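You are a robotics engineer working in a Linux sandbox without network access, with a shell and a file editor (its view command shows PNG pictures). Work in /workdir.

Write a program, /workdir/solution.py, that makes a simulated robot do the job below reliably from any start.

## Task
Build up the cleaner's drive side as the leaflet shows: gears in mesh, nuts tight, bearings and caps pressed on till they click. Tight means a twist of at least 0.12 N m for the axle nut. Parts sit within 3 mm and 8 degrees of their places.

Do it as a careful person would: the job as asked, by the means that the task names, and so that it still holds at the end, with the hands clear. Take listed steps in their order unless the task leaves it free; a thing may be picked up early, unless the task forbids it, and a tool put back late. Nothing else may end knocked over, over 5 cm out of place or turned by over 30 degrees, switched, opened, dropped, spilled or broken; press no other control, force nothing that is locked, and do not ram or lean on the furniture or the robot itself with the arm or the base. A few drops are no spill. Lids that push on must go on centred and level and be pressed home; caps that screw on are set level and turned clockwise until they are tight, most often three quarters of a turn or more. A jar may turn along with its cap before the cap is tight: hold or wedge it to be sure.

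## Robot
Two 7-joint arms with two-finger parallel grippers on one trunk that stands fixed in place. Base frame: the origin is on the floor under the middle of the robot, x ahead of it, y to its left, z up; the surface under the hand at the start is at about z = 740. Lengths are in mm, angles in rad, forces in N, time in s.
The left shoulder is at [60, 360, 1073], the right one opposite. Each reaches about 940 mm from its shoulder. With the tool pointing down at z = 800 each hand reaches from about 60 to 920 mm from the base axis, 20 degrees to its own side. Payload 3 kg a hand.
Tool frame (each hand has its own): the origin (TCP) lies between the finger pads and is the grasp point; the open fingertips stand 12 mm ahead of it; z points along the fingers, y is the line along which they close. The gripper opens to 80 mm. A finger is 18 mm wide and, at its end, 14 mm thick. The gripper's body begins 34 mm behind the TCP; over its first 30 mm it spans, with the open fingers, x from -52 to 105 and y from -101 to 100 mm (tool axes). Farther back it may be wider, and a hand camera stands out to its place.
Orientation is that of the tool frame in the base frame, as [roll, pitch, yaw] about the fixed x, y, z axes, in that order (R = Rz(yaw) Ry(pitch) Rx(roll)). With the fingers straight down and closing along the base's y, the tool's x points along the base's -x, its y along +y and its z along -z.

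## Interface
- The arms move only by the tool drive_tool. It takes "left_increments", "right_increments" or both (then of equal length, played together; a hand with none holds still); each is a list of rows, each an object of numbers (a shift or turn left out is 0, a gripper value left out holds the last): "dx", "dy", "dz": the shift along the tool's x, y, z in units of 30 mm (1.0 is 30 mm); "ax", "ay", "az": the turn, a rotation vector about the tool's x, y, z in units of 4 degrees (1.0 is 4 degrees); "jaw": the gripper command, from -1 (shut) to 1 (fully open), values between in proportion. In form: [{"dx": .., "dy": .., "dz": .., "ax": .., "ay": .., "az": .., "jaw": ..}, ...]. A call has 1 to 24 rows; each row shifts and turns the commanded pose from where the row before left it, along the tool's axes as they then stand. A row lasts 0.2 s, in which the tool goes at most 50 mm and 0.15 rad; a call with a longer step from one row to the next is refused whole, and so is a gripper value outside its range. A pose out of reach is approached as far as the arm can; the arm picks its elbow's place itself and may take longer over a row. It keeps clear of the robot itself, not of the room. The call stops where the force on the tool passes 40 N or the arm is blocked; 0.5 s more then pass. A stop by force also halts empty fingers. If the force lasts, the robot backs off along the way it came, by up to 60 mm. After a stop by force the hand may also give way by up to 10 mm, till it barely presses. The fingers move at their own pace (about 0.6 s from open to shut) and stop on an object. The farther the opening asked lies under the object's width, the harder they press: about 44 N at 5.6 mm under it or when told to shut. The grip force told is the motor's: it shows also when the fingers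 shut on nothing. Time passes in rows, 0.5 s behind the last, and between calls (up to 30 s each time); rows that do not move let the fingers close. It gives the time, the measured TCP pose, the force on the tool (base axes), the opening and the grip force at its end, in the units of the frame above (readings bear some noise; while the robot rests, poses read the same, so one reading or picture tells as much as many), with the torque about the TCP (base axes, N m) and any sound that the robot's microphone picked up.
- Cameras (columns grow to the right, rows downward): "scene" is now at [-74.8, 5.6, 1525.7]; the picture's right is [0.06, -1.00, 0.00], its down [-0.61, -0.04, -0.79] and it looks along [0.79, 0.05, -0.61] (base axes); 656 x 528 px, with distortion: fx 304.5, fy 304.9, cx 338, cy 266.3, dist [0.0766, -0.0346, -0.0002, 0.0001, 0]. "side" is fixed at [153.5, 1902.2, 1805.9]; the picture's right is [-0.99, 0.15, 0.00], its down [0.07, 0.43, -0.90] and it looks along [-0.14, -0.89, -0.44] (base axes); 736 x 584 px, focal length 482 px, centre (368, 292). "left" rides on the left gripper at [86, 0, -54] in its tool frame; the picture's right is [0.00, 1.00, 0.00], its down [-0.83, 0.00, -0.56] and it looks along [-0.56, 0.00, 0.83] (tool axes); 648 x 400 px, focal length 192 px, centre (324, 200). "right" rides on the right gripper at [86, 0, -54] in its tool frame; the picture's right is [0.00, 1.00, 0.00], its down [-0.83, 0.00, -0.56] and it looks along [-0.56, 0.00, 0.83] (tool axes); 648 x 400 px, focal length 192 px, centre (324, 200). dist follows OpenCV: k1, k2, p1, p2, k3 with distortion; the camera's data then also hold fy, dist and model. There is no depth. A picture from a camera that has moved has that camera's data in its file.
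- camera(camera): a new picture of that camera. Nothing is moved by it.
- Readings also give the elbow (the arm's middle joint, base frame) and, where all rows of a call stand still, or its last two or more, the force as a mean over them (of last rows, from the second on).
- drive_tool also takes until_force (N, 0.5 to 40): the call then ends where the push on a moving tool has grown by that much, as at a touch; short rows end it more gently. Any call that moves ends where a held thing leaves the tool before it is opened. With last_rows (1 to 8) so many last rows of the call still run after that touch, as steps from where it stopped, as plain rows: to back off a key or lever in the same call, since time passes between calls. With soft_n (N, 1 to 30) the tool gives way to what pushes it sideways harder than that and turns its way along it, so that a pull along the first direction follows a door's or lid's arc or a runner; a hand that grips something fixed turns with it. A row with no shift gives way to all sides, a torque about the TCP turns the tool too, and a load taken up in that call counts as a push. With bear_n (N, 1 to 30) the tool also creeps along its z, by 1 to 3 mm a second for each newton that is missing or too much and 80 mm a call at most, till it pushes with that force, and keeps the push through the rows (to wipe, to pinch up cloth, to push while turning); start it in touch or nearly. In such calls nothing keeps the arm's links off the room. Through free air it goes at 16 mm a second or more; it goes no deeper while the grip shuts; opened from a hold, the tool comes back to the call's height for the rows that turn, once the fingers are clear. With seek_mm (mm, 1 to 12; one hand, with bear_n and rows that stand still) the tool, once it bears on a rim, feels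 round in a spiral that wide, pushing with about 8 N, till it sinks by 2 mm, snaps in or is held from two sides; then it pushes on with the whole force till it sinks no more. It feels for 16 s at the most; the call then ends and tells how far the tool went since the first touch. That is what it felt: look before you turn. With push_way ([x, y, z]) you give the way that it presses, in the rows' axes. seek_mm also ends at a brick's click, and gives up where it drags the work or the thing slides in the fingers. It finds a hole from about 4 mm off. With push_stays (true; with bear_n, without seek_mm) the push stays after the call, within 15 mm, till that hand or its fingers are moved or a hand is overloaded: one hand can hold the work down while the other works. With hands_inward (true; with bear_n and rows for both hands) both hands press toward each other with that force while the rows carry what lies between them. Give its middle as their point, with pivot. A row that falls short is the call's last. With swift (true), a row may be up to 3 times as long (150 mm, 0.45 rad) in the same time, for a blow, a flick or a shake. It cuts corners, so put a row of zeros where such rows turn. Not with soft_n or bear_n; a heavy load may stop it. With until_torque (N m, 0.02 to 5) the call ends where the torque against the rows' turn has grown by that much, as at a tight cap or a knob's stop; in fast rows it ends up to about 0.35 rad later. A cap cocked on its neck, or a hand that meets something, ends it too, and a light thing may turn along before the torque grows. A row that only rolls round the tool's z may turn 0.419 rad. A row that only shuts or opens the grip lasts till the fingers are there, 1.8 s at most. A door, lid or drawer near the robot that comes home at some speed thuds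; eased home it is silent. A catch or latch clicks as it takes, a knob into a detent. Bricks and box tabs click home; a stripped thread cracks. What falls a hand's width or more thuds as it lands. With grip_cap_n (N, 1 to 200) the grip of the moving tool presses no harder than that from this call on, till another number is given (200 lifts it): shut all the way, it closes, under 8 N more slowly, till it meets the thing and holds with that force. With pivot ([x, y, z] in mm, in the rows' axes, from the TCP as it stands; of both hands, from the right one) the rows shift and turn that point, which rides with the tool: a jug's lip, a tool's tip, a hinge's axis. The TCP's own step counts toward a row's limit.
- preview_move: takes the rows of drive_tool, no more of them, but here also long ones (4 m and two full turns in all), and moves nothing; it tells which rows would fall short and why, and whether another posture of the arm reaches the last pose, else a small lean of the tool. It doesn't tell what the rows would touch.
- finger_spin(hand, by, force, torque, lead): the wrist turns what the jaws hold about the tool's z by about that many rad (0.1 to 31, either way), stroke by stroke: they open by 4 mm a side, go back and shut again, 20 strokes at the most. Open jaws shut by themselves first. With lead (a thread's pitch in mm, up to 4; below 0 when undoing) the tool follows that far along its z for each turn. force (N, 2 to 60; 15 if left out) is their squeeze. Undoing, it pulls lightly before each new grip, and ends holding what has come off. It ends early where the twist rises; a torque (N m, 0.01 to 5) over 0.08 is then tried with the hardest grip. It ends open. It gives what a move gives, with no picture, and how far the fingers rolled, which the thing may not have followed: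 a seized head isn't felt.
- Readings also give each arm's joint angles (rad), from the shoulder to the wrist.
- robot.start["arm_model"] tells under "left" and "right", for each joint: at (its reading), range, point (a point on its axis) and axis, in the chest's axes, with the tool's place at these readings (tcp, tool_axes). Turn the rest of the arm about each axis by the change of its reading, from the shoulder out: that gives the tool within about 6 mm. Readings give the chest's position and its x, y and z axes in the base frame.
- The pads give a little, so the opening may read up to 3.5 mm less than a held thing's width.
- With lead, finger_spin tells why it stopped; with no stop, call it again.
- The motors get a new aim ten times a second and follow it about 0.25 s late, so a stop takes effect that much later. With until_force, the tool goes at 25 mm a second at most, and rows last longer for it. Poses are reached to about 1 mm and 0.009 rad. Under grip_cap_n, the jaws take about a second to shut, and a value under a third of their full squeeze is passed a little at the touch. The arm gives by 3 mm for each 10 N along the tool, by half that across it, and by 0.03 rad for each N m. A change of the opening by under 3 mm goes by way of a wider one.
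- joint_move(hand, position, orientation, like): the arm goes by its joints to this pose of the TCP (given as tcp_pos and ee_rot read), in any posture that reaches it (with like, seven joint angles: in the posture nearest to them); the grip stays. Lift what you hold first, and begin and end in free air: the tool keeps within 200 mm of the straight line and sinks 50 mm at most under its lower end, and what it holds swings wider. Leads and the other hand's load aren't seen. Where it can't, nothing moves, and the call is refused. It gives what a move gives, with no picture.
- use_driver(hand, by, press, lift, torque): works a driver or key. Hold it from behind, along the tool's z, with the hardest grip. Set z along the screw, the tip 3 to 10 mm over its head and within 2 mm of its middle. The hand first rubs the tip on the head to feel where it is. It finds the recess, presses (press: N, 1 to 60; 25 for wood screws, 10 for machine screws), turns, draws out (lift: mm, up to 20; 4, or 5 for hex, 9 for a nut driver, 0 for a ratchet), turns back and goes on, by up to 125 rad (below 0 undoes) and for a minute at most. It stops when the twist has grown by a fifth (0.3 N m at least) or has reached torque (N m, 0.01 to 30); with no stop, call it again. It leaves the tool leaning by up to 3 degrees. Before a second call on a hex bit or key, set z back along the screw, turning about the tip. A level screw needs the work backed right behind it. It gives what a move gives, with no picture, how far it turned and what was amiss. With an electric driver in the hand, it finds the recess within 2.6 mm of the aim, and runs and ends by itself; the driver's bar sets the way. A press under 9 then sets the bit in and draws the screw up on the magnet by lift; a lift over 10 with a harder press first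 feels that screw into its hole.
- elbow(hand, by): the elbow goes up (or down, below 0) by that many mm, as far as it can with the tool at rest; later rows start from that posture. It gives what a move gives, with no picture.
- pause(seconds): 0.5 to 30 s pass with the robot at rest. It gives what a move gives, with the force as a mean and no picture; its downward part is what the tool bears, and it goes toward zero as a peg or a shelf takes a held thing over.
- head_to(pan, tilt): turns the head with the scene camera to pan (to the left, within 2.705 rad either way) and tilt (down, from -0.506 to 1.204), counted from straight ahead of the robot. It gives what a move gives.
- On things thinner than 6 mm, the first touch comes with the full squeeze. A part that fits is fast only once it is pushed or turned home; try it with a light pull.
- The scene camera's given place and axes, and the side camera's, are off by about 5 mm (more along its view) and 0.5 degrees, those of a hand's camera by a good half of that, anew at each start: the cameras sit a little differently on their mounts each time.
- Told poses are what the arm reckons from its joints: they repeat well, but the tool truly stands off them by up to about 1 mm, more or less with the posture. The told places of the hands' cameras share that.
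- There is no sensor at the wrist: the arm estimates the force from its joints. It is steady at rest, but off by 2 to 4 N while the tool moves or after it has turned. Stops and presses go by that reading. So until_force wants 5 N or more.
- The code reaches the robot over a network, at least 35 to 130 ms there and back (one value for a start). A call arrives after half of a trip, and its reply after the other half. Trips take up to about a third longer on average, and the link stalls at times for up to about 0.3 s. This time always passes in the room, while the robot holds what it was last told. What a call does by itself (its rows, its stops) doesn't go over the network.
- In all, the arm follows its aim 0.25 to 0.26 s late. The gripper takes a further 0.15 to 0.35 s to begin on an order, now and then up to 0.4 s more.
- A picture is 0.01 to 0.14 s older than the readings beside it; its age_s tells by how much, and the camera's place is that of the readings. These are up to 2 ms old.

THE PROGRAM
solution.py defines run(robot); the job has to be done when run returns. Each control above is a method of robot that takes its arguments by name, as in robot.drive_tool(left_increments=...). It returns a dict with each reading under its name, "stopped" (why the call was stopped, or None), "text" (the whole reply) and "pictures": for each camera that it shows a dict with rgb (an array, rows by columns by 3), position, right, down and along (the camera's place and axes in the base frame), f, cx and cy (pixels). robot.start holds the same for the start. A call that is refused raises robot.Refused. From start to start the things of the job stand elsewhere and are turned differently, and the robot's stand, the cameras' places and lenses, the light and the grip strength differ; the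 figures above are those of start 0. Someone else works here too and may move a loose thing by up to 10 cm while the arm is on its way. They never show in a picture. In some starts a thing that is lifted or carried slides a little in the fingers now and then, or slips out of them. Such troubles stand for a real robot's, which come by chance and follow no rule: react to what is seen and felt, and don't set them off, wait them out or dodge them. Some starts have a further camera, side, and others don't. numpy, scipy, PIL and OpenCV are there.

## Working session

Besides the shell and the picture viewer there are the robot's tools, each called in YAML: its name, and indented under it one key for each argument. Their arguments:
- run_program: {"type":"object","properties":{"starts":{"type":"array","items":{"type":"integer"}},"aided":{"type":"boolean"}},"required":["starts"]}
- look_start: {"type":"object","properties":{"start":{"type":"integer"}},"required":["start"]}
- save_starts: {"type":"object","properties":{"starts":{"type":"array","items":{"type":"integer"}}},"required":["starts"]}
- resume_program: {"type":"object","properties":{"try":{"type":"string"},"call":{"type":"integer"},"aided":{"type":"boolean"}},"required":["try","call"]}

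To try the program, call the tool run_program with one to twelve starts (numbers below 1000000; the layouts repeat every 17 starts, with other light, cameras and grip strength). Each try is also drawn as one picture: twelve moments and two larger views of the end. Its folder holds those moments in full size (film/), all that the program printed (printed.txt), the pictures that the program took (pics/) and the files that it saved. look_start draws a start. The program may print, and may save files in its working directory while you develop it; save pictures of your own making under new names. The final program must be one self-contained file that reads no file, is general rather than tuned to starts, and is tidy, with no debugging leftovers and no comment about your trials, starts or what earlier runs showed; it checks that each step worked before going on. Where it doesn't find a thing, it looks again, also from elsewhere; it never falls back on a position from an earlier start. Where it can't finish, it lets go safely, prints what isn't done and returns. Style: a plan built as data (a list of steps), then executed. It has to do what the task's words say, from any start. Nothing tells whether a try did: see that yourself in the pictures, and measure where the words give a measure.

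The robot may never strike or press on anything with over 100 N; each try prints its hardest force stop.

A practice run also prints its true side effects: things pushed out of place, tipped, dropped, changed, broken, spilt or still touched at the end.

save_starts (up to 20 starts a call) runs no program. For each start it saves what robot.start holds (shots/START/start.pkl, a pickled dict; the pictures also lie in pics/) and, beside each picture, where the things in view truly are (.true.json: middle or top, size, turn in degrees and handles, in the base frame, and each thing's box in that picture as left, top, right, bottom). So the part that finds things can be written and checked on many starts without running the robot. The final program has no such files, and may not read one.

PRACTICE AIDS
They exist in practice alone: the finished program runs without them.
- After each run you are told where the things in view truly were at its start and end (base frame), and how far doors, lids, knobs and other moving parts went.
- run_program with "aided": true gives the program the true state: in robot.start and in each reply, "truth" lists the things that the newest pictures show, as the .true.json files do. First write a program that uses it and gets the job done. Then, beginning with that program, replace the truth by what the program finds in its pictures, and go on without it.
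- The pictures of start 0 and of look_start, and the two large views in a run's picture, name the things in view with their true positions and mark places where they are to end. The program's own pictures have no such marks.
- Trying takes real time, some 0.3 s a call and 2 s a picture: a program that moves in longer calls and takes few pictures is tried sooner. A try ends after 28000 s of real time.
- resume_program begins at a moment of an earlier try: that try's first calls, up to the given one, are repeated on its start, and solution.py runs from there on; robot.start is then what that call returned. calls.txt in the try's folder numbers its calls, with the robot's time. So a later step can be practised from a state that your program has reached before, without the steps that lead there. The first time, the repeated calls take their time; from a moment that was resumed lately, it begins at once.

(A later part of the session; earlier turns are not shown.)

```bash
cd /workdir; cat src/d_hand.py src/e_place.py
```

```text
# ------------------------------------------------------------------ the hands

TABLE_GUESS = 740
TIP, TIP_AT_TOUCH = 12, 12.5    # from the TCP to the fingertips
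CRUISE = 100                # height of the empty hand's TCP over the table, clear of all parts
UPPER_ARM, FOREARM, WRIST_BACK, WRIST_ASIDE = 326.6, 392.8, 207, 88
LEAST_BEND = -0.27          # of the wrist; below 0 the fingers point higher than the forearm
EASY_STRETCH, FULL_STRETCH = 700, 716
WOUND, UNWIND_HEIGHT = 0.55, 170
ROW_UNITS = np.repeat([30, math.radians(4)], 3)
TRIM = 0.6                  # the share of a miss that the next move makes up for


class Trouble(Exception):
    """Something did not go as planned, and is to be tried again."""


class Missing(Trouble):
    """A part has got away, or is not as it should be; it was last known to be near xy."""

    def __init__(self, text, name, xy):
        super().__init__(f'the {name} {text}')
        self.name, self.xy = name, xy


class FrameLost(Trouble):
    """The frame is not where it was thought to be."""


class Refusal(Trouble):
    """The robot would not make a move."""


def box_points(x, y, z):
    """Points on the sides and the leading face of a box, given by its spans in the tool's axes."""
    points = grid(*(np.linspace(a, b, math.ceil(abs(b - a) / step) + 1) for (a, b), step in zip((x, y, z), (6, 6, 12))))
    return np.vstack([face.reshape(-1, 3) for face in
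                      (points[[0, -1]], points[:, [0, -1]], points[1:-1, 1:-1, :1])])


# A finger's cross-sections, as (z, half width, thickness).
FINGER = (12, 9, 14), (4, 9, 14), (-4, 9.5, 16), (-12, 10, 19), (-20, 11, 23), (-28, 12, 27)
HAND_BODY = np.vstack([box_points((-23, 23), (-101, 101), (-34, -58)), box_points((-52, -22), (-19, 19), (-46, -70)),
                       box_points((75, 105), (-22, 22), (-48, -72)), box_points((-48, 48), (-48, 48), (-95, -107))])

# The end of the right forearm, in the axes of a tool whose x points to the wrist; it juts out toward the other arm.
WRIST_SHELL = np.array([(WRIST_ASIDE + x, y, z - WRIST_BACK) for y in np.linspace(-55, 130, 16)
                        for x, z in 48 * unit(np.linspace(0, 2 * math.pi, 24))])


@functools.lru_cache
def hand_points(opening):
    fingers = [box_points((-half, half), (side * opening / 2, side * (opening / 2 + thick)), (z, z))
               for z, half, thick in FINGER for side in (-1, 1)]
    return np.vstack([HAND_BODY, *fingers])


def tip_depth(pitch):
    """How far the fingers' lowest corner lies under the TCP."""
    return TIP * math.cos(pitch) + 9 * abs(math.sin(pitch))


def tool_placement(pose):
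    return rigid(pose[:3], tool_axes(pose))


def poses_between(start, goal, step, turn=0.13):
    change = goal - start
    count = max(1, math.ceil(length(change[:3]) / step), math.ceil(length(change[3:]) / turn))
    return [start + change * (i + 1) / count for i in range(count)]


def poses_along(corners, step, turn=0.135):
    return [pose for a, b in zip(corners, corners[1:]) for pose in poses_between(a, b, step, turn)]


def with_z(pose, z):
    return np.array([*pose[:2], z, *pose[3:]])


@dataclass
class Load:
    part: Part
    placement: np.ndarray   # of the part's foot, in the tool's axes
    width: float
    pitch: float            # of the hand, when the part is level


class Hand:
    def __init__(self, robot, side):
        self.robot, self.side = robot, side
        self.sign = 1 if side == 'left' else -1
        arm = robot.start['arm_model'][side]
        self.shoulder = np.add(arm['point'][0], robot.start['chest position'])
        self.yaw_range = np.sort(self.sign * np.array(arm['range'][6])) + (0.2, -0.2)
        self.rest = np.array([480, self.sign * 430, 1020, 0, 0.0])
        self.table, self.load = TABLE_GUESS, None
        self.correction = np.zeros(6)       # of the camera's told place
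        self.middle = np.zeros(3)           # the point between the fingers, in the tool's told axes
        self.clicked = False
        self.read(robot.start)
        self.settle()
        self.told_mount = np.linalg.inv(self.tool) @ camera_pose(robot.start['pictures'][side])

    def read(self, reply):
        self.reply = reply
        axes = Rotation.from_euler('xyz', reply[self.side + '_ee_rot']).as_matrix()
        self.tool = rigid(reply[self.side + '_tcp_pos'], axes)
        self.width = reply[self.side + '_width']
        self.joints = reply[self.side + '_joint angles']
        self.clicked |= bool(re.search('heard:.*(snap|click)', reply['text']))
        if self.load and self.width < self.load.width - 4:
            name, self.load = self.load.part.name, None
            raise Missing('slipped from the fingers', name, self.position[:2])
        return reply

    @property
    def position(self):
        return self.tool[:3, 3]

    def settle(self):
        """Takes the pose that is measured as the one that is commanded."""
        x, y, z = self.tool[:3, :3].T
        yaw = self.heading(self.position) + self.sign * self.joints[6]
        yaw += wrap(math.atan2(-y[0], y[1]) - yaw)
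        self.pose, self.aim = np.array([*self.position, yaw, math.atan2(-x[2], -z[2])]), self.tool

    def heading(self, xy):
        return math.atan2(xy[1] - self.shoulder[1], xy[0] - self.shoulder[0])

    def wrist(self, pose):
        """How far the wrist is from the shoulder, across the tool and along it."""
        along = tool_axes(pose)[:, 2]
        span = pose[:3] - WRIST_BACK * along - self.shoulder
        return length(np.cross(span, along)) - WRIST_ASIDE, span @ along

    def stretch(self, pose):
        return math.hypot(*self.wrist(pose))

    def bend(self, pose):
        """The angle from the forearm down to the fingers, if these leaned straight away from the shoulder."""
        across, along = self.wrist(np.array([*pose[:3], self.heading(pose), abs(pose[4])]))
        stretch = math.hypot(across, along)
        cosine = (stretch ** 2 + FOREARM ** 2 - UPPER_ARM ** 2) / (2 * stretch * FOREARM)
        return math.atan2(across, along) - math.acos(min(cosine, 1))

    def reaches(self, pose, stretch=EASY_STRETCH):
        turn = pose[3] - self.heading(pose)
        leans_outward = abs(pose[4]) < 0.1 or math.cos(turn) * np.sign(pose[4]) > 0.75
        return (leans_outward and self.yaw_range[0] <= turn <= self.yaw_range[1] and self.stretch(pose) <= stretch
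                and self.bend(pose) > LEAST_BEND + 0.8 * abs(math.sin(turn) * math.sin(pose[4])))

    def spare_reach(self, xy):
        """How much farther out than this the hand could go with its fingers straight down on the table."""
        drop = self.shoulder[2] - (self.table + TIP + WRIST_BACK)
        return math.sqrt(EASY_STRETCH ** 2 - drop ** 2) + WRIST_ASIDE - length(xy - self.shoulder[:2])

    def yaws(self, xy, first=0.0, period=math.pi / 18):
        """The yaws first + k * period to which the wrist can turn at a place."""
        low, high = np.add(self.yaw_range, self.heading(xy))
        return np.arange(low + (first - low) % period, high, period)

    def within_reach(self, pose, stretch=EASY_STRETCH):
        """The pose, drawn toward the shoulder as far as need be."""
        pose = np.array(pose, float)
        while self.stretch(pose) > stretch:
            pose[:2] -= 2 * unit(self.heading(pose))
        return pose

    def points(self, opening=None):
        """Points on the hand and on what it holds, in the tool's axes."""
        points = hand_points(self.width if opening is None else opening)
        if self.load:
            points = np.vstack([points, apply(self.load.placement, self.load.part.kind.hull)])
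        return points

    def wrist_points(self, pose):
        """Points on the end of the forearm.  Its inner side sinks unless the fingers lean inward."""
        way = pose[3] + math.pi * (pose[4] < 0)
        inward = -self.sign * wrap(way - self.heading(pose))
        roll = np.clip(1.5 * inward - np.interp(self.bend(pose), (0, 0.2), (0.9, 0.45)), -1.1, 0.3)
        placement = tool_placement((*pose[:3], way, abs(pose[4]))) @ rigid(axes=turn_z(-self.sign * roll))
        return apply(placement, WRIST_SHELL * (1, -self.sign, 1))

    def centred(self, pose):
        """The pose that brings the point between the fingers where this one has the TCP."""
        return np.array([*(pose[:3] - tool_axes(pose) @ self.middle), *pose[3:]])

    def load_bodies(self):
        return [apply(self.tool @ self.load.placement, self.load.part.kind.hull)] if self.load else []

    def pose_with_load_at(self, point, yaw, lean=1):
        pose = np.array([0, 0, 0, yaw, lean * self.load.pitch])
        pose[:3] = point - tool_axes(pose) @ self.load.placement[:3, 3]
        return pose

    def pose_to_set_down(self, spot, yaw, lean):
        """A lean of less than 1 leaves the part tilted."""
        pose = with_z(self.pose_with_load_at((*spot, 0), yaw, lean), 0)
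        return with_z(pose, self.table - apply(tool_placement(pose), self.points())[:, 2].min())

    def command(self, control, exact=False, **arguments):
        """Calls a control; unless it is exact and runs to its end, the hand goes on from where it is found."""
        try:
            reply = control(**arguments)
        except self.robot.Refused as refusal:
            self.settle()
            raise Refusal(f'a move was refused ({refusal})') from refusal
        print('   ', self.side[0], reply['clock'], np.subtract(reply[self.side + '_tcp_pos'], (0, 0, self.table)), np.degrees(self.pose[3:]).round(1), 'q', np.round(reply[self.side + '_joint angles'], 1), 'f', reply[self.side + '_wrist_force'], 'w', reply[self.side + '_width'], {k: v for k, v in arguments.items() if 'incr' not in k} or '', extra(reply)) #D
        try:
            return self.read(reply)
        finally:
            if reply['stopped'] or not exact:
                self.settle()

    def drive(self, rows, **options):
        exact = 'bear_n' not in options
        return self.command(self.robot.drive_tool, exact, **{self.side + '_increments': rows}, **options)

    def unwind(self):
        """If the arm has drifted far from the posture with its elbow upright, brings it back there."""
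        if abs(self.joints[2]) < WOUND:
            return
        self.move(self.within_reach(with_z(self.pose, max(self.pose[2], self.table + UNWIND_HEIGHT))))
        heading = self.heading(self.pose)
        posture = [-self.sign * heading, 0.3, 0, 2, 0, 0.9, self.sign * (self.pose[3] - heading)]
        try:
            self.command(self.robot.joint_move, hand=self.side, position=self.position.tolist(),
                         orientation=self.reply[self.side + '_ee_rot'], like=[float(angle) for angle in posture])
        except Refusal:
            with contextlib.suppress(Refusal):
                self.command(self.robot.elbow, hand=self.side, by=UPPER_ARM)

    def follow(self, poses, jaw=None, **options):
        """Goes through the poses; tells whether it got to the last without being stopped."""
        for first in range(0, len(poses), 24):
            rows = []
            for pose in poses[first:first + 24]:
                values = shift_and_turn(np.linalg.inv(self.aim) @ tool_placement(pose)) / ROW_UNITS
                rows.append(dict(zip(('dx', 'dy', 'dz', 'ax', 'ay', 'az'), map(float, values))))
                self.aim, self.pose = tool_placement(pose), pose
            if jaw is not None:
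                rows[0]['jaw'] = float(min(jaw, 80) / 40 - 1)
            if self.drive(rows, **options)['stopped']:
                return False
        return True

    def go(self, poses, jaw=None):
        """Goes through free air; where it ends beside its goal, it makes up for that once."""
        goal = poses[-1]
        for _ in range(2):
            if not self.follow([*poses, goal], jaw):
                break
            miss = np.linalg.inv(self.aim) @ self.tool
            if length(miss[:3, 3]) < 3.5:
                self.aim = self.aim @ nudge(TRIM * shift_and_turn(miss))
                return
            self.settle()
            poses = poses_between(self.pose, goal, 20)
        raise Trouble(f'the {self.side} hand was held up on its way')

    def move(self, goal, step=40, jaw=None):
        self.go(poses_between(self.pose, np.array(goal, float), step), jaw)

    def rise(self, by, step=20):
        self.move(with_z(self.pose, self.position[2] + by), step)

    def ease_off(self):
        """Takes back a push; the arm is sprung, so it rises by less than it is told to."""
        self.follow([with_z(self.pose, self.pose[2] + by) for by in (7, 14, 21, 21)])
        self.settle()

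    def lower(self, z, force, step=3):
        """Goes straight down to z, or till it feels the force; tells how far it stays over z."""
        self.follow(poses_between(self.pose, with_z(self.pose, z), step), until_force=force)
        return self.position[2] - z

    def line_up(self, point, target):
        """Brings a point that is given in the tool's axes as exactly over the target as the arm can."""
        for _ in range(5):
            if abs(target - apply(self.tool, point)[:2]).max() < 0.55:
                break
            self.move([*(target - (self.tool[:3, :3] @ point)[:2]), *self.pose[2:]])
        print('  lined up', target - apply(self.tool, point)[:2]) #D

    def jaw(self, opening):
        self.drive([{'jaw': float(min(opening, 80) / 40 - 1)}])

    def release(self, by=7):
        self.load = None
        self.jaw(self.width + by)

    def look(self):
        picture = self.robot.camera(camera=self.side)['pictures'][self.side]
        keep(self, picture) #D
        return View(picture, self.told_mount, self.correction, self.width, self.table)


# ------------------------------------------------------------------ what is known of the table

ROOM = 12                   # a gap that is wide enough not to mind
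STEEP = 0.45                # the pitch from which the wrist hangs low enough to meet things
BACK_LEAN = 0.2             # what stands behind the parts leans back at least this much


class Workplace:
    """The frame, the parts that lie loose and those that are fitted, and the room between them."""

    def __init__(self):
        self.table = TABLE_GUESS
        self.frame = None
        self.loose, self.fitted = [], []
        self.back = None        # (y, x) of the line behind which the table isn't free
        self.extent = None      # outline round all things as they first stood: surely on the table

    def on_frame(self, place):
        return apply(self.frame, np.array([*place, 0]))[:2]

    def in_frame(self, xy, frame=None):
        frame = self.frame if frame is None else frame
        return (xy - frame[:2, 3]) @ frame[:2, :2]

    def seat(self, step):
        return self.frame @ standing(step.place, step.seat, step.turn)

    def stand(self, part):
        return standing(part.xy, self.table, part.yaw)

    def parts(self, ignore=None):
        """The loose parts and the fitted ones, as (placement, kind)."""
        return ([(self.stand(part), part.kind) for part in self.loose if part is not ignore]
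                + [(self.seat(step), KINDS[step.name]) for step in self.fitted])

    def fitted_bodies(self):
        return [apply(self.seat(step), KINDS[step.name].hull) for step in self.fitted]

    def coloured_bodies(self):
        """All that is known to be there, lowest first, as (points, colours)."""
        shades = ['grey', 'black']
        bodies = [(apply(self.frame, np.vstack([at_height(FRAME_OUTLINE, z) for z in (0, RIB_TOP - 2)])), ['blue'])]
        bodies += [(apply(self.frame, rims(*stud)), ['blue', *shades]) for stud in STUDS]
        bodies += [(apply(placement, rims(*solid)), shades if kind.colour in shades else [kind.colour])
                   for placement, kind in self.parts() for solid in kind.solids]
        return sorted(bodies, key=lambda body: body[0][:, 2].max())

    def mark_extent(self, top):
        """What lies between the things, or between them and the table's near edge, is table."""
        points = np.vstack([frame_corners(self.frame), *(apply(self.stand(p), p.kind.hull)[:, :2] for p in self.loose)])
        ys, xs = top.xy[0, :, 1], top.xy[1:-1, 0, 0]
        hues = top.tint[:, (ys > points[:, 1].min()) & (ys < points[:, 1].max()), :2]
        edge = xs[(length(np.median(hues[2:] - hues[:-2], 1)) > 0.035) & (xs < points[:, 0].min())]
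        if len(edge):
            points = np.vstack([points, points * (0, 1) + (edge.max() + ROOM, 0)])
        self.extent = points[ConvexHull(points).vertices]

    def mark_back(self, top):
        """Behind where the table's wood can be seen, something else stands."""
        ys, xs = top.xy[0, :, 1], ((top.share('wood', np.ones((3, 15))) > 0.7) * top.xy[..., 0]).max(0) + top.scale
        for x, y, _, radius in self.cylinders():
            xs = np.where(abs(ys - y) < radius + 30, np.maximum(xs, x + radius + ROOM), xs)
        self.back = ys, xs

    def note(self, parts):
        """Takes parts that were just seen in place of those that were thought to be there."""
        parts = [p for p in parts if outside_frame(self.in_frame(p.xy)) > p.kind.core - 4]
        self.loose = parts + [old for old in self.loose if not any(old.clashes(part) for part in parts)]

    def cylinders(self, ignore=None):
        """Everything that stands up, as rows of (x, y, top, radius)."""
        rows = [(*self.on_frame(place), self.table + top, radius) for place, radius, _, top in STUDS]
        return np.vstack([rows, *(np.column_stack([apply(placement, kind.cylinders[:, :3]), kind.cylinders[:, 3]])
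                                  for placement, kind in self.parts(ignore))])

    def surroundings(self, points, cylinders):
        """For each point and obstacle: how far it is beside it, and how far over it."""
        middle = points[:, :2].mean(0)
        near = cylinders[length(cylinders[:, :2] - middle) - cylinders[:, 3]
                         < length(points[:, :2] - middle).max() + ROOM]
        uv = self.in_frame(points[:, :2])
        plate = self.table + np.where(abs(uv[:, 1]) > RIB_INSIDE, RIB_TOP, PLATE_TOP)
        beside = np.column_stack([cdist(points[:, :2], near[:, :2]) - near[:, 3], outside_frame(uv)])
        return beside, np.column_stack([points[:, 2:] - near[:, 2], points[:, 2] - plate])

    def floors(self, xy, radius):
        """The lowest and the highest level on which something that wide can rest there."""
        cylinders = self.cylinders()
        tops = cylinders[length(cylinders[:, :2] - xy) < cylinders[:, 3] + radius, 2]
        return self.table, max(self.table + RIB_TOP * (outside_frame(self.in_frame(xy)) < radius), *tops, 0)

    def could_rest(self, point, kind):
        """Whether a part could lie with its middle at this point."""
        return (point[2] < self.floors(point[:2], kind.radius + 5)[1] + kind.radius + 8
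                and outside_by(self.extent, point[:2]) < 80 and point[0] < np.interp(point[1], *self.back))

    def stands_free(self, part):
        beside, _ = self.surroundings(apply(self.stand(part), part.kind.hull), self.cylinders())
        return beside.min() > 8

    def too_low(self, points, cylinders):
        """How much higher the points would have to be to pass well over everything."""
        beside, over = self.surroundings(points, cylinders)
        return ROOM - over[beside < ROOM].min(initial=points[:, 2].min() - self.table)

    def crowding(self, hand, pose, opening, cylinders):
        """A cost for how near a hand at this pose and its wrist come to things; infinite where the hand touches."""
        points = apply(tool_placement(pose), hand_points(opening))
        heights = points[:, 2] - self.table
        behind = np.interp(points[:, 1], *self.back) + BACK_LEAN * heights - points[:, 0]
        gaps = np.append(np.maximum(*self.surroundings(points, cylinders)).min(0), behind.min())
        if min(gaps.min(), heights.min()) < 0.8:
            return math.inf
        wrist = self.too_low(hand.wrist_points(pose), cylinders) if abs(pose[4]) > STEEP else 0
        return np.sum((ROOM - gaps).clip(0) ** 2) + 25 * max(0, wrist)

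    def clear_height(self, hand, pose, opening=None):
        """The lowest z at which a hand with its load passes over everything, as it is and with that opening."""
        if self.frame is None:
            return 0
        bodies = [apply(tool_placement(pose), np.vstack([hand.points(), hand.points(opening)]))]
        bodies += [hand.wrist_points(pose)] if abs(pose[4]) > STEEP else []
        return pose[2] + self.too_low(np.vstack(bodies), self.cylinders())

    def free_spots(self, part, keep_clear=(), mind_parts=True):
        """Places for the part on the table, and the room round it at each.

        Each function in keep_clear tells how far spots are from a further area that is to stay free.
        """
        spots = grid(*(np.arange(low, high, 10) for low, high in FIELD.T)).reshape(-1, 2)
        spots = spots[outside_by(self.extent, spots) < -part.kind.radius]
        gaps = [outside_frame(self.in_frame(spots)), np.interp(spots[:, 1], *self.back) - spots[:, 0],
                *(distance(spots) for distance in keep_clear)]
        if mind_parts:
            cylinders = self.cylinders(part)
            gaps.append((cdist(spots, cylinders[:, :2]) - cylinders[:, 3]).min(1))
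        room = np.min(gaps, 0) - part.kind.radius
        return spots[room > ROOM + 4], room[room > ROOM + 4]

    def off_track(self, track, xy):
        """How far the points stay from the frame on its way through these placements."""
        return np.min([outside_frame(self.in_frame(xy, frame)) for frame in track], 0)

    def in_the_way(self, track):
        xy, radii = np.array([p.xy for p in self.loose]), np.array([p.kind.radius for p in self.loose])
        too_near = self.off_track(track, xy) < np.minimum(radii + ROOM, outside_frame(self.in_frame(xy)) - 2)
        return list(itertools.compress(self.loose, too_near))

    def track(self, shift, turn, steps=8):
        """The frame's placements while it is shifted and turned evenly."""
        return [standing(self.frame[:2, 3] + share * shift, self.table, yaw_of(self.frame) + share * turn)
                for share in np.linspace(0, 1, steps + 1)[1:]]
```

```bash
cd /workdir; cat src/f_handling.py
```

```text
# ------------------------------------------------------------------ looking, fetching and making room

SURVEY_SPOTS = (560, 400), (790, 400), (770, 120), (560, 120)   # of the left hand; the right one's mirror them
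SURVEY_HEIGHT, SURVEY_PITCH = 190, -0.42
LOOK_ASIDE, LOOK_OVER = 55, 90      # where the TCP is when the camera looks down on a point
PITCHES = np.radians([0, 8, -8, 16, -16, 24, -24, -30, -35, -40, -44, -48])
CARRY, CLIMB = 25, 14               # a load's least height over the table, and its climb in half a row
FINGER_ROOM = 11                    # how much wider than a part the fingers open to take it


def opening_for(part, exact):
    across = 35 if part.name == 'cover' and not exact else part.kind.grip_width
    return across + FINGER_ROOM


def tilt_cost(axis):
    """A part that is let go with its axis this way comes to rest upright, on its side or on its top."""
    return np.interp(math.degrees(math.acos(np.clip(axis[2], -1, 1))),
                     (10, 45, 55, 100, 125, 180), (0, 250, 800, 800, 1400, 1600))


class Handler:
    """Finds the things on the table and moves them about."""

    def __init__(self, robot):
        self.hands = Hand(robot, 'left'), Hand(robot, 'right')
        self.place = Workplace()
        self.oriented = False
        self.survey_offsets = itertools.cycle([(0, 0), (20, -40), (30, 60), (-30, -70)])

    # -------- moving through free air

    def travel(self, hand, goal, jaw=None):
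        """Goes up as far as need be, over to the goal and straight down to it."""
        for other in self.hands:
            if other is not hand:
                self.park(other)
        self.fly(hand, goal, jaw)

    def fly(self, hand, goal, jaw=None):
        """An empty hand goes above all that is on its way; a load is carried as low as will do."""
        if not hand.load:
            hand.unwind()
        limit = max(EASY_STRETCH, hand.stretch(hand.pose), hand.stretch(goal))
        way = [hand.pose, *poses_between(hand.pose, with_z(goal, hand.pose[2]), 11 if hand.load else 17, 0.065)]
        floors = np.array([self.place.clear_height(hand, hand.within_reach(pose, limit), jaw) for pose in way])
        ends = hand.pose[2], goal[2]
        if hand.load:
            floors = floors.clip(self.place.table + CARRY + hand.load.placement[2, 3])
            floors[[0, -1]] = np.maximum(floors[[0, -1]], ends)
            marks = np.arange(len(way))
            heights = (floors - CLIMB * abs(marks - marks[:, None])).max(1)
        else:
            heights = np.linspace(*np.maximum(floors.max(), ends), len(way))
        up, over = with_z(hand.pose, heights[0]), with_z(goal, heights[-1])
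        across = [hand.within_reach(with_z(pose, z), limit) for pose, z in zip(way[2::2], heights[2::2])]
        hand.go([*poses_along([hand.pose, up, up, *across, over], 40), *poses_between(over, goal, 25)], jaw)

    def park(self, hand):
        if length(hand.pose - hand.rest) > 5:
            self.fly(hand, hand.rest)

    def best_pose(self, hand, poses, opening, ignore=None, extra=lambda pose: 0):
        """The pose with the most room and the least strain, after its cost."""
        cylinders = self.place.cylinders(ignore)
        slack = 2.5 if hand.load else 0     # a load is set down by feel
        options = [(self.place.crowding(hand, with_z(pose, pose[2] + slack), opening, cylinders) + extra(pose)
                    + 200 * abs(pose[4]) + 10 * max(0, hand.stretch(pose) - EASY_STRETCH)
                    + 3 * abs(pose[3] - hand.pose[3]), pose)
                   for pose in poses if hand.reaches(pose, FULL_STRETCH)]
        return cheapest(options, (math.inf, None))

    # -------- looking

    def poor_view(self, hand, pose):
        """A cost for a pose from whose yaw the camera can't be brought over its place."""
        return max(0, -hand.spare_reach(pose[:2] + LOOK_ASIDE * unit(pose[3])))

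    def look_at(self, hand, xy, height, yaw, jaw=None):
        """Looks down on a point; if that is far out, the hand leans toward it."""
        pose = np.array([*(xy + LOOK_ASIDE * unit(yaw)), self.place.table + height + LOOK_OVER, yaw, 0])
        if hand.load:
            pose[2] += hand.load.placement[2, 3] - 50
            pose[2] = max(pose[2], self.place.clear_height(hand, hand.within_reach(pose)))
        while hand.stretch(pose) > EASY_STRETCH and math.cos(yaw - hand.heading(xy)) < -0.7 and pose[4] > SURVEY_PITCH:
            pose[4] -= 0.07
        self.travel(hand, hand.within_reach(pose), jaw)
        return hand.look()

    def survey_views(self):
        """Views of the whole table, from somewhat other places each time."""
        views, aside = {}, next(self.survey_offsets)
        for hand in self.hands:
            views[hand] = []
            for spot in SURVEY_SPOTS:
                xy = np.add(spot, aside) * (1, hand.sign)
                yaw = hand.heading(xy) - hand.sign * math.pi
                self.travel(hand, hand.within_reach([*xy, self.place.table + SURVEY_HEIGHT, yaw, SURVEY_PITCH]), 80)
                views[hand].append(hand.look())
        return views

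    def take_stock(self, views):
        """Lists the loose parts anew from views of the whole table."""
        place = self.place
        views = [view.without(place.fitted_bodies()) for own in views.values() for view in own]
        place.loose = []
        place.note(find_parts(views, FIELD, place.table))
        top = TopView(views, FIELD, place.table, 4)
        place.mark_back(top)
        if not self.oriented:
            place.mark_extent(top)
        print('  stock', [(p.name, *p.xy.round().tolist(), round(float(p.score), 2)) for p in place.loose]) #D

    def get_bearings(self):
        """Finds the frame, the table's height, the cameras' true places and the parts."""
        place = self.place
        views = self.survey_views()
        self.seek_frame(views)
        self.take_stock(views)
        place.table = place.frame[2, 3] = np.mean([self.touch_table(hand) for hand in self.hands])
        for hand in self.hands:
            hand.table = place.table
            self.calibrate(hand, views[hand])
        self.take_stock(views)
        self.oriented = True

    def touch_table(self, hand):
        probe = Part('cap', hand.position[:2])
        spots, room = self.place.free_spots(probe)
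        spot = spots[np.argmax(np.minimum(room, 50) + 0.01 * np.minimum(hand.spare_reach(spots), 120)
                               - 100 * (hand.spare_reach(spots) < 30))]
        poses = [np.array([*spot, self.place.table + TIP + 2, yaw, 0]) for yaw in hand.yaws(spot)]
        cost, pose = self.best_pose(hand, poses, 0)
        if cost == math.inf:
            raise Trouble('there is no room to touch the table')
        hand.jaw(0)
        self.travel(hand, with_z(pose, pose[2] + 20))
        hand.lower(pose[2] - 25, 6, 1)
        height = hand.position[2] - TIP_AT_TOUCH
        print('  table', hand.side, height) #D
        hand.rise(30)
        return height

    def calibrate(self, hand, survey):
        """Looks at the frame from all round to learn its place, the camera's and the fingers'."""
        place, views = self.place, survey[2:]
        near_first = sorted(ROLLER_PINS, key=lambda pin: -hand.spare_reach(place.on_frame(pin)))
        for share, turn, height in ((0.8, 1, 40), (0.1, 0.55, 70), (0.6, 0, 70), (0.2, -0.45, 40), (0, 1, 30)):
            xy = place.on_frame(np.multiply(near_first[0], share))
            views.append(self.look_at(hand, xy, height, hand.heading(xy) - hand.sign * turn * math.pi, 80))
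        fits = [fit_camera(views, place.frame @ standing((0, 0), 0, turn)) for turn in (0, math.pi)]
        correction, frame, agree = max(fits, key=lambda result: result[2])
        print('  calibrated', hand.side, [round(f[2], 2) for f in fits], correction[:3], np.degrees(correction[3:]), frame[:3, 3], math.degrees(yaw_of(frame))) #D
        if agree < 0.6:
            raise Trouble('the frame was not made out')
        hand.correction, place.frame = correction, standing(frame[:2, 3], place.table, yaw_of(frame))
        for view in survey + views:
            view.pose = view.told @ nudge(correction)
        hand.middle[1] = fit_fingers(views)

    def fit_frame(self, hand, view):
        """Corrects the frame's place from a view."""
        place = self.place
        view = view.without(place.fitted_bodies() + hand.load_bodies())
        edges = frame_edges(eye_in(place.frame, view), {step.place for step in place.fitted})
        for u, v, turn in sorted(grid((0, -12, 12), (0, -10, 10), (0, -0.09, 0.09, -0.18, 0.18)).reshape(-1, 3),
                                 key=lambda guess: length(guess * (1, 1, 100))):
            frame, agree = fit_shape(view, edges, place.frame @ standing((u, v), 0, turn),
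                                     (6, 6, 0.3, 0.001, 0.001, 0.05), (12, 8, 5, 3, 2, 2))
            print('  frame', frame[:3, 3], round(math.degrees(yaw_of(frame)), 2), 'moved', frame[:2, 3] - place.frame[:2, 3], round(agree, 2)) #D
            if agree > 0.6:
                place.frame = standing(frame[:2, 3], place.table, yaw_of(frame))
                return
        raise FrameLost('the frame is not where it was')

    def seek_frame(self, views):
        """Finds the frame roughly in views of the whole table; it keeps the nearer of its two directions."""
        place = self.place
        top = TopView(sum(views.values(), []), FIELD, place.table + PLATE_TOP, 4)
        found = find_blue(top, 'frame', outside_frame, 185, 60)
        print('  frame sought', found.xy, math.degrees(found.yaw), found.score) #D
        if found.score < (0.2 if place.fitted else 0.5):
            raise FrameLost('the frame is not to be seen')
        yaw = 0 if place.frame is None else yaw_of(place.frame)
        place.frame = standing(found.xy, place.table, yaw + wrap(found.yaw - yaw, math.pi))

    def refind_frame(self):
        views = self.survey_views()
        self.seek_frame(views)
        middle = self.place.on_frame(SHAFT)
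        hand = max(self.hands, key=lambda hand: hand.spare_reach(middle))
        self.fit_frame(hand, self.look_at(hand, middle, 90, hand.heading(middle) - hand.sign * math.pi))
        self.take_stock(views)

    def examine(self, hand, part, yaw):
        """Looks at a part from close by; returns it with its exact place and turn."""
        place = self.place
        view = self.look_at(hand, part.xy, part.kind.face, yaw).without(place.fitted_bodies())
        place.loose.remove(part)
        found = find_parts([view], part.xy + np.array([(-130, -130), (130, 130)]), place.table)
        place.note([new for new in found if not any(new.name == old.name and new.clashes(old) for old in place.loose)])
        same = [new for new in place.loose if new.name == part.name and length(new.xy - part.xy) < 25]
        print('  seen', [(p.name, *p.xy.round().tolist(), round(float(p.score), 2)) for p in found]) #D
        if not same:
            raise Trouble(f'the {part.name} is not where it was')
        return pin_down(view, same[0], place.table)

    # -------- taking and putting down

    def grip_poses(self, hand, part, exact):
        """Poses in which the fingers can shut on a part; exact ones are upright and fit its teeth."""
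        kind = part.kind
        if exact and part.name == 'cover':
            yaws = hand.yaws(part.xy, part.yaw, math.pi)
        elif exact and kind.teeth and part.name != 'wheel':
            yaws = hand.yaws(part.xy, part.yaw + math.pi / kind.teeth, 2 * math.pi / kind.teeth)
        else:
            yaws = hand.yaws(part.xy, part.yaw)
        return [hand.centred(np.array([*(part.xy - 3 * math.sin(pitch) * unit(yaw)),
                                       self.place.table + kind.grip_low + tip_depth(pitch), yaw, pitch]))
                for pitch in PITCHES[:1 if exact else None] for yaw in yaws]

    def best_grip(self, hand, part, exact):
        def extra(pose):
            askew = abs(wrap(pose[3] - part.yaw, math.pi / 2)) if part.name == 'cover' else 0
            return self.poor_view(hand, pose) + 200 * askew

        return self.best_pose(hand, self.grip_poses(hand, part, exact), opening_for(part, exact), part, extra)

    def pick(self, hand, part, exact):
        place = self.place
        cost, pose = self.best_grip(hand, part, exact)
        if cost < math.inf:
            part = self.examine(hand, part, pose[3])
            cost, pose = self.best_grip(hand, part, exact)
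        print('  pick', part.name, hand.side, part.xy, round(math.degrees(part.yaw), 1), 'cost', cost) #D
        if cost == math.inf:
            raise Trouble(f'there is no room to take the {part.name}')
        over = part.kind.height - part.kind.grip_low + 6
        self.travel(hand, with_z(pose, pose[2] + over), opening_for(part, exact))
        place.loose.remove(part)
        self.grip(hand, part, place.stand(part), pose, pose[4], 2)
        hand.rise(over)

    def grip(self, hand, part, placement, pose, level_pitch, short):
        """Lowers the open fingers to the pose, or that short of it, and shuts them on the part."""
        widest = hand.width - FINGER_ROOM + 3
        if hand.lower(pose[2], 10, 4) > short:
            raise Missing('was in the way of the fingers', part.name, part.xy)
        hand.jaw(0)
        if not min(widest - 8, part.kind.grip_width - 3.5) < hand.width < widest:
            raise Missing('did not come between the fingers', part.name, part.xy)
        placement = np.linalg.inv(hand.tool) @ placement
        print('  gripped', placement[:3, 3], hand.width) #D
        placement[1, 3] = hand.middle[1]
        hand.load = Load(part, placement, hand.width, level_pitch)

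    def set_down_pose(self, hand, taker, keep_clear, elbow_room):
        spots, room = self.place.free_spots(hand.load.part, keep_clear)
        spare = taker.spare_reach(spots)
        costs = (length(spots - hand.position[:2]) + 10 * (elbow_room - room).clip(0) + 20 * (20 - spare).clip(0)
                 + 2000 * (spare < 0) + 50 * (-hand.spare_reach(spots)).clip(0))

        def posture(pose):
            """A part that is left on its side is best taken again with its top toward the robot."""
            top = tool_axes(pose) @ hand.load.placement[:3, 2]
            return 2 * tilt_cost(top) + 300 * (top[2] < 0.6) * (1 + top[:2] @ unit(hand.heading(pose)))

        def ways(lean):
            for i in np.argsort(costs)[::3]:
                yaws = hand.yaws(spots[i], hand.pose[3], math.pi / 9)
                cost, pose = self.best_pose(hand, [hand.pose_to_set_down(spots[i], yaw, lean) for yaw in yaws],
                                            hand.width + 8, extra=posture)
                if cost < math.inf:
                    yield cost + costs[i] + 1000 * (1 - lean), pose

        leans = (1, 0.85, 0.7) if abs(hand.load.pitch) > 0.3 else (1,)
        options = [way for lean in leans for way in itertools.islice(ways(lean), 20)]
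        if not options:
            raise Trouble(f'there is no room to put the {hand.load.part.name} down')
        return cheapest(options)[1]

    def put_down(self, hand, taker, keep_clear=(), elbow_room=35):
        """Sets what the hand holds on a free spot that the taker reaches with upright fingers."""
        place, part = self.place, hand.load.part
        pose = self.set_down_pose(hand, taker, keep_clear, elbow_room)
        print('  put down', pose[:3], np.degrees(pose[3:]), math.degrees(hand.load.pitch)) #D
        self.travel(hand, with_z(pose, pose[2] + 12))
        hand.lower(pose[2] - 0.5, 7, 2)
        placement = hand.tool @ hand.load.placement
        place.loose.append(Part(part.name, placement[:2, 3], yaw_of(placement), part.score))
        hand.release()
        hand.rise(part.kind.height - part.kind.grip_low + 8)

    def able_hand(self, part):
        """The hand that can best take a part in some way, if one can."""
        costs = {hand: self.best_grip(hand, part, False)[0] - 0.1 * hand.spare_reach(part.xy) for hand in self.hands}
        return min((hand for hand in costs if costs[hand] < math.inf), key=costs.get, default=None)

    def shift(self, part, taker=None, keep_clear=()):
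        """Moves a part to where the taker can get it, or just out of the way; or first what hinders that."""
        if len(keep_clear) > 5:
            raise Trouble(f'there is no room to move the {part.name}')
        hand = self.able_hand(part)
        if not hand:
            gaps = {p: length(p.xy - part.xy) - p.kind.radius for p in self.place.loose if p is not part}
            others = [other for other in sorted(gaps, key=gaps.get)[:4] if gaps[other] < 110 and self.able_hand(other)]
            if not others:
                raise Trouble(f'there is no room to take the {part.name}')
            other = next((other for other in others if self.frees(other, part)), others[0])
            self.shift(other, None, (*keep_clear, lambda spots: length(spots - part.xy) - 110))
            return
        spot, blockers = self.landing(part, (hand, taker or hand), keep_clear)
        if blockers:
            self.shift(blockers[0], None, (*keep_clear, lambda spots: length(spots - spot) - part.kind.radius - ROOM))
        else:
            self.pick(hand, part, False)
            self.put_down(hand, taker or hand, keep_clear)

    def landing(self, part, hands, keep_clear):
        """The spot for a part, within reach of these hands, on which the fewest others stand; and those."""
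        spots, _ = self.place.free_spots(part, keep_clear, mind_parts=False)
        spots = spots[np.min([hand.spare_reach(spots) for hand in hands], 0) > 0]
        if not len(spots):
            raise Trouble(f'there is no room to put the {part.name} down')
        others = [other for other in self.place.loose if other is not part]
        blocked = np.reshape([length(spots - other.xy) < other.kind.radius + part.kind.radius + ROOM + 5
                              for other in others], (-1, len(spots)))
        best = np.argmin(np.array([100 + other.kind.radius for other in others]) @ blocked)
        return spots[best], list(itertools.compress(others, blocked[:, best]))

    def frees(self, other, part):
        """Whether the part could be taken if the other one were gone."""
        self.place.loose.remove(other)
        hand = self.able_hand(part)
        self.place.loose.append(other)
        return hand is not None

    # -------- bringing the frame within reach

    def frame_spare(self, frame):
        """How much reach is left at the frame's hardest place."""
        spots = apply(frame, at_height(np.array([step.place for step in PLAN], float), 0))[:, :2]
        return np.max([hand.spare_reach(spots) for hand in self.hands], 0).min()

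    def frame_goal(self):
        """The shift and turn that bring all the frame within reach with the least work."""
        place, options = self.place, []
        for x, y, turn in itertools.product(range(-200, 41, 10), range(-160, 161, 20), np.radians(range(-90, 91, 10))):
            shift = np.array([x, y])
            end = place.track(shift, turn, 1)[0]
            if self.frame_spare(end) > 8 and outside_by(place.extent, frame_corners(end)).max() < 10:
                options.append((length(shift) + 200 * abs(turn), shift, turn))
        if not options:
            raise Trouble('there is no place for the frame within reach')
        options = sorted(options, key=lambda option: option[0])[:300]
        return min(options, key=lambda o: o[0] + 50 * len(place.in_the_way(place.track(*o[1:]))))[1:]

    def bring_frame(self):
        place = self.place
        if self.frame_spare(place.frame) > 0:
            return
        shift, turn = self.frame_goal()
        goal = place.track(shift, turn)[-1]
        print('  frame goal', shift, math.degrees(turn), [p.name for p in place.in_the_way(place.track(shift, turn))]) #D
        for _ in range(25):
            track = place.track(goal[:2, 3] - place.frame[:2, 3], wrap(yaw_of(goal) - yaw_of(place.frame)))
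            if self.frame_spare(place.frame) > 0:
                return
            if in_the_way := place.in_the_way(track):
                self.shift(in_the_way[0], None, [lambda spots: place.off_track(track, spots)])
            else:
                self.slide_frame(goal)
        raise Trouble('the frame could not be brought within reach')

    def frame_holds(self, hand, shift, turn):
        """The ways to slide the frame, as (cost, width, poses): by a post and a pin, or less surely by a post."""
        place = self.place
        loose = place.cylinders()[len(STUDS):]
        for post, pin in itertools.product(POSTS, (SMALL_PIN, LARGE_PIN, None)):
            centre, width = place.on_frame(post), 2 * POST_RADIUS
            if pin:
                span = place.on_frame(pin) - centre
                width = POST_RADIUS + length(span) + PIN_RADIUS
                centre += (width / 2 - POST_RADIUS) * span / length(span)
                yaws = hand.yaws(centre, math.atan2(span[0], -span[1]), math.pi)
                share = 1 / max(1, abs(turn) / 0.8)
                track = place.track(share * shift, share * turn)
            else:
                yaws, track = hand.yaws(centre), place.track(shift / max(1, length(shift) / 40), 0)
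            motions = [frame @ np.linalg.inv(place.frame) for frame in track]

            def carried(pose, motion):
                return np.array([*apply(motion, pose[:3]), pose[3] + yaw_of(motion), pose[4]])

            poses = [hand.centred(np.array([*centre, place.table + BOSS_TOP + 2.5 + tip_depth(pitch), yaw, pitch]))
                     for pitch in PITCHES[:9] for yaw in yaws]
            opening = width + FINGER_ROOM
            cost, pose = self.best_pose(
                hand, [pose for pose in poses if hand.reaches(carried(pose, motions[-1]))], opening,
                extra=lambda pose: place.crowding(hand, carried(pose, motions[-1]), opening, loose))
            if cost < math.inf:
                yield cost + (0 if pin else 1000), hand, width, [pose, *(carried(pose, motion) for motion in motions)]

    def slide_frame(self, goal):
        """Takes hold of the frame and slides it a stretch toward the goal."""
        place = self.place

        def best_hold(hands):
            shift, turn = goal[:2, 3] - place.frame[:2, 3], wrap(yaw_of(goal) - yaw_of(place.frame))
            holds = [hold for hand in hands for hold in self.frame_holds(hand, shift, turn)]
            print('  holds', [(round(h[0]), h[1].side, round(h[2]), np.degrees(h[3][0][3:]).round().tolist()) for h in holds], shift, math.degrees(turn)) #D
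            if not holds:
                raise Trouble('there is no room to take hold of the frame')
            return cheapest(holds)[1:]

        hand, width, poses = best_hold(self.hands)
        self.fit_frame(hand, self.look_at(hand, poses[0][:2], 60, poses[0][3]))
        hand, width, poses = best_hold([hand])
        self.travel(hand, with_z(poses[0], poses[0][2] + 36), width + FINGER_ROOM)
        if hand.lower(poses[0][2], 10, 4) > 2:
            raise Trouble('the fingers met something on their way to the frame')
        hand.jaw(0)
        if abs(hand.width - width) > 4:
            raise Trouble('the fingers did not get hold of the frame')
        before = hand.tool
        hand.follow(poses_along(poses, 7, 0.035))
        frame = hand.tool @ np.linalg.inv(before) @ place.frame
        place.frame = standing(frame[:2, 3], place.table, yaw_of(frame))
        hand.release(FINGER_ROOM)
        hand.rise(45)
        self.fit_frame(hand, self.look_at(hand, hand.pose[:2], 70, hand.pose[3]))
```

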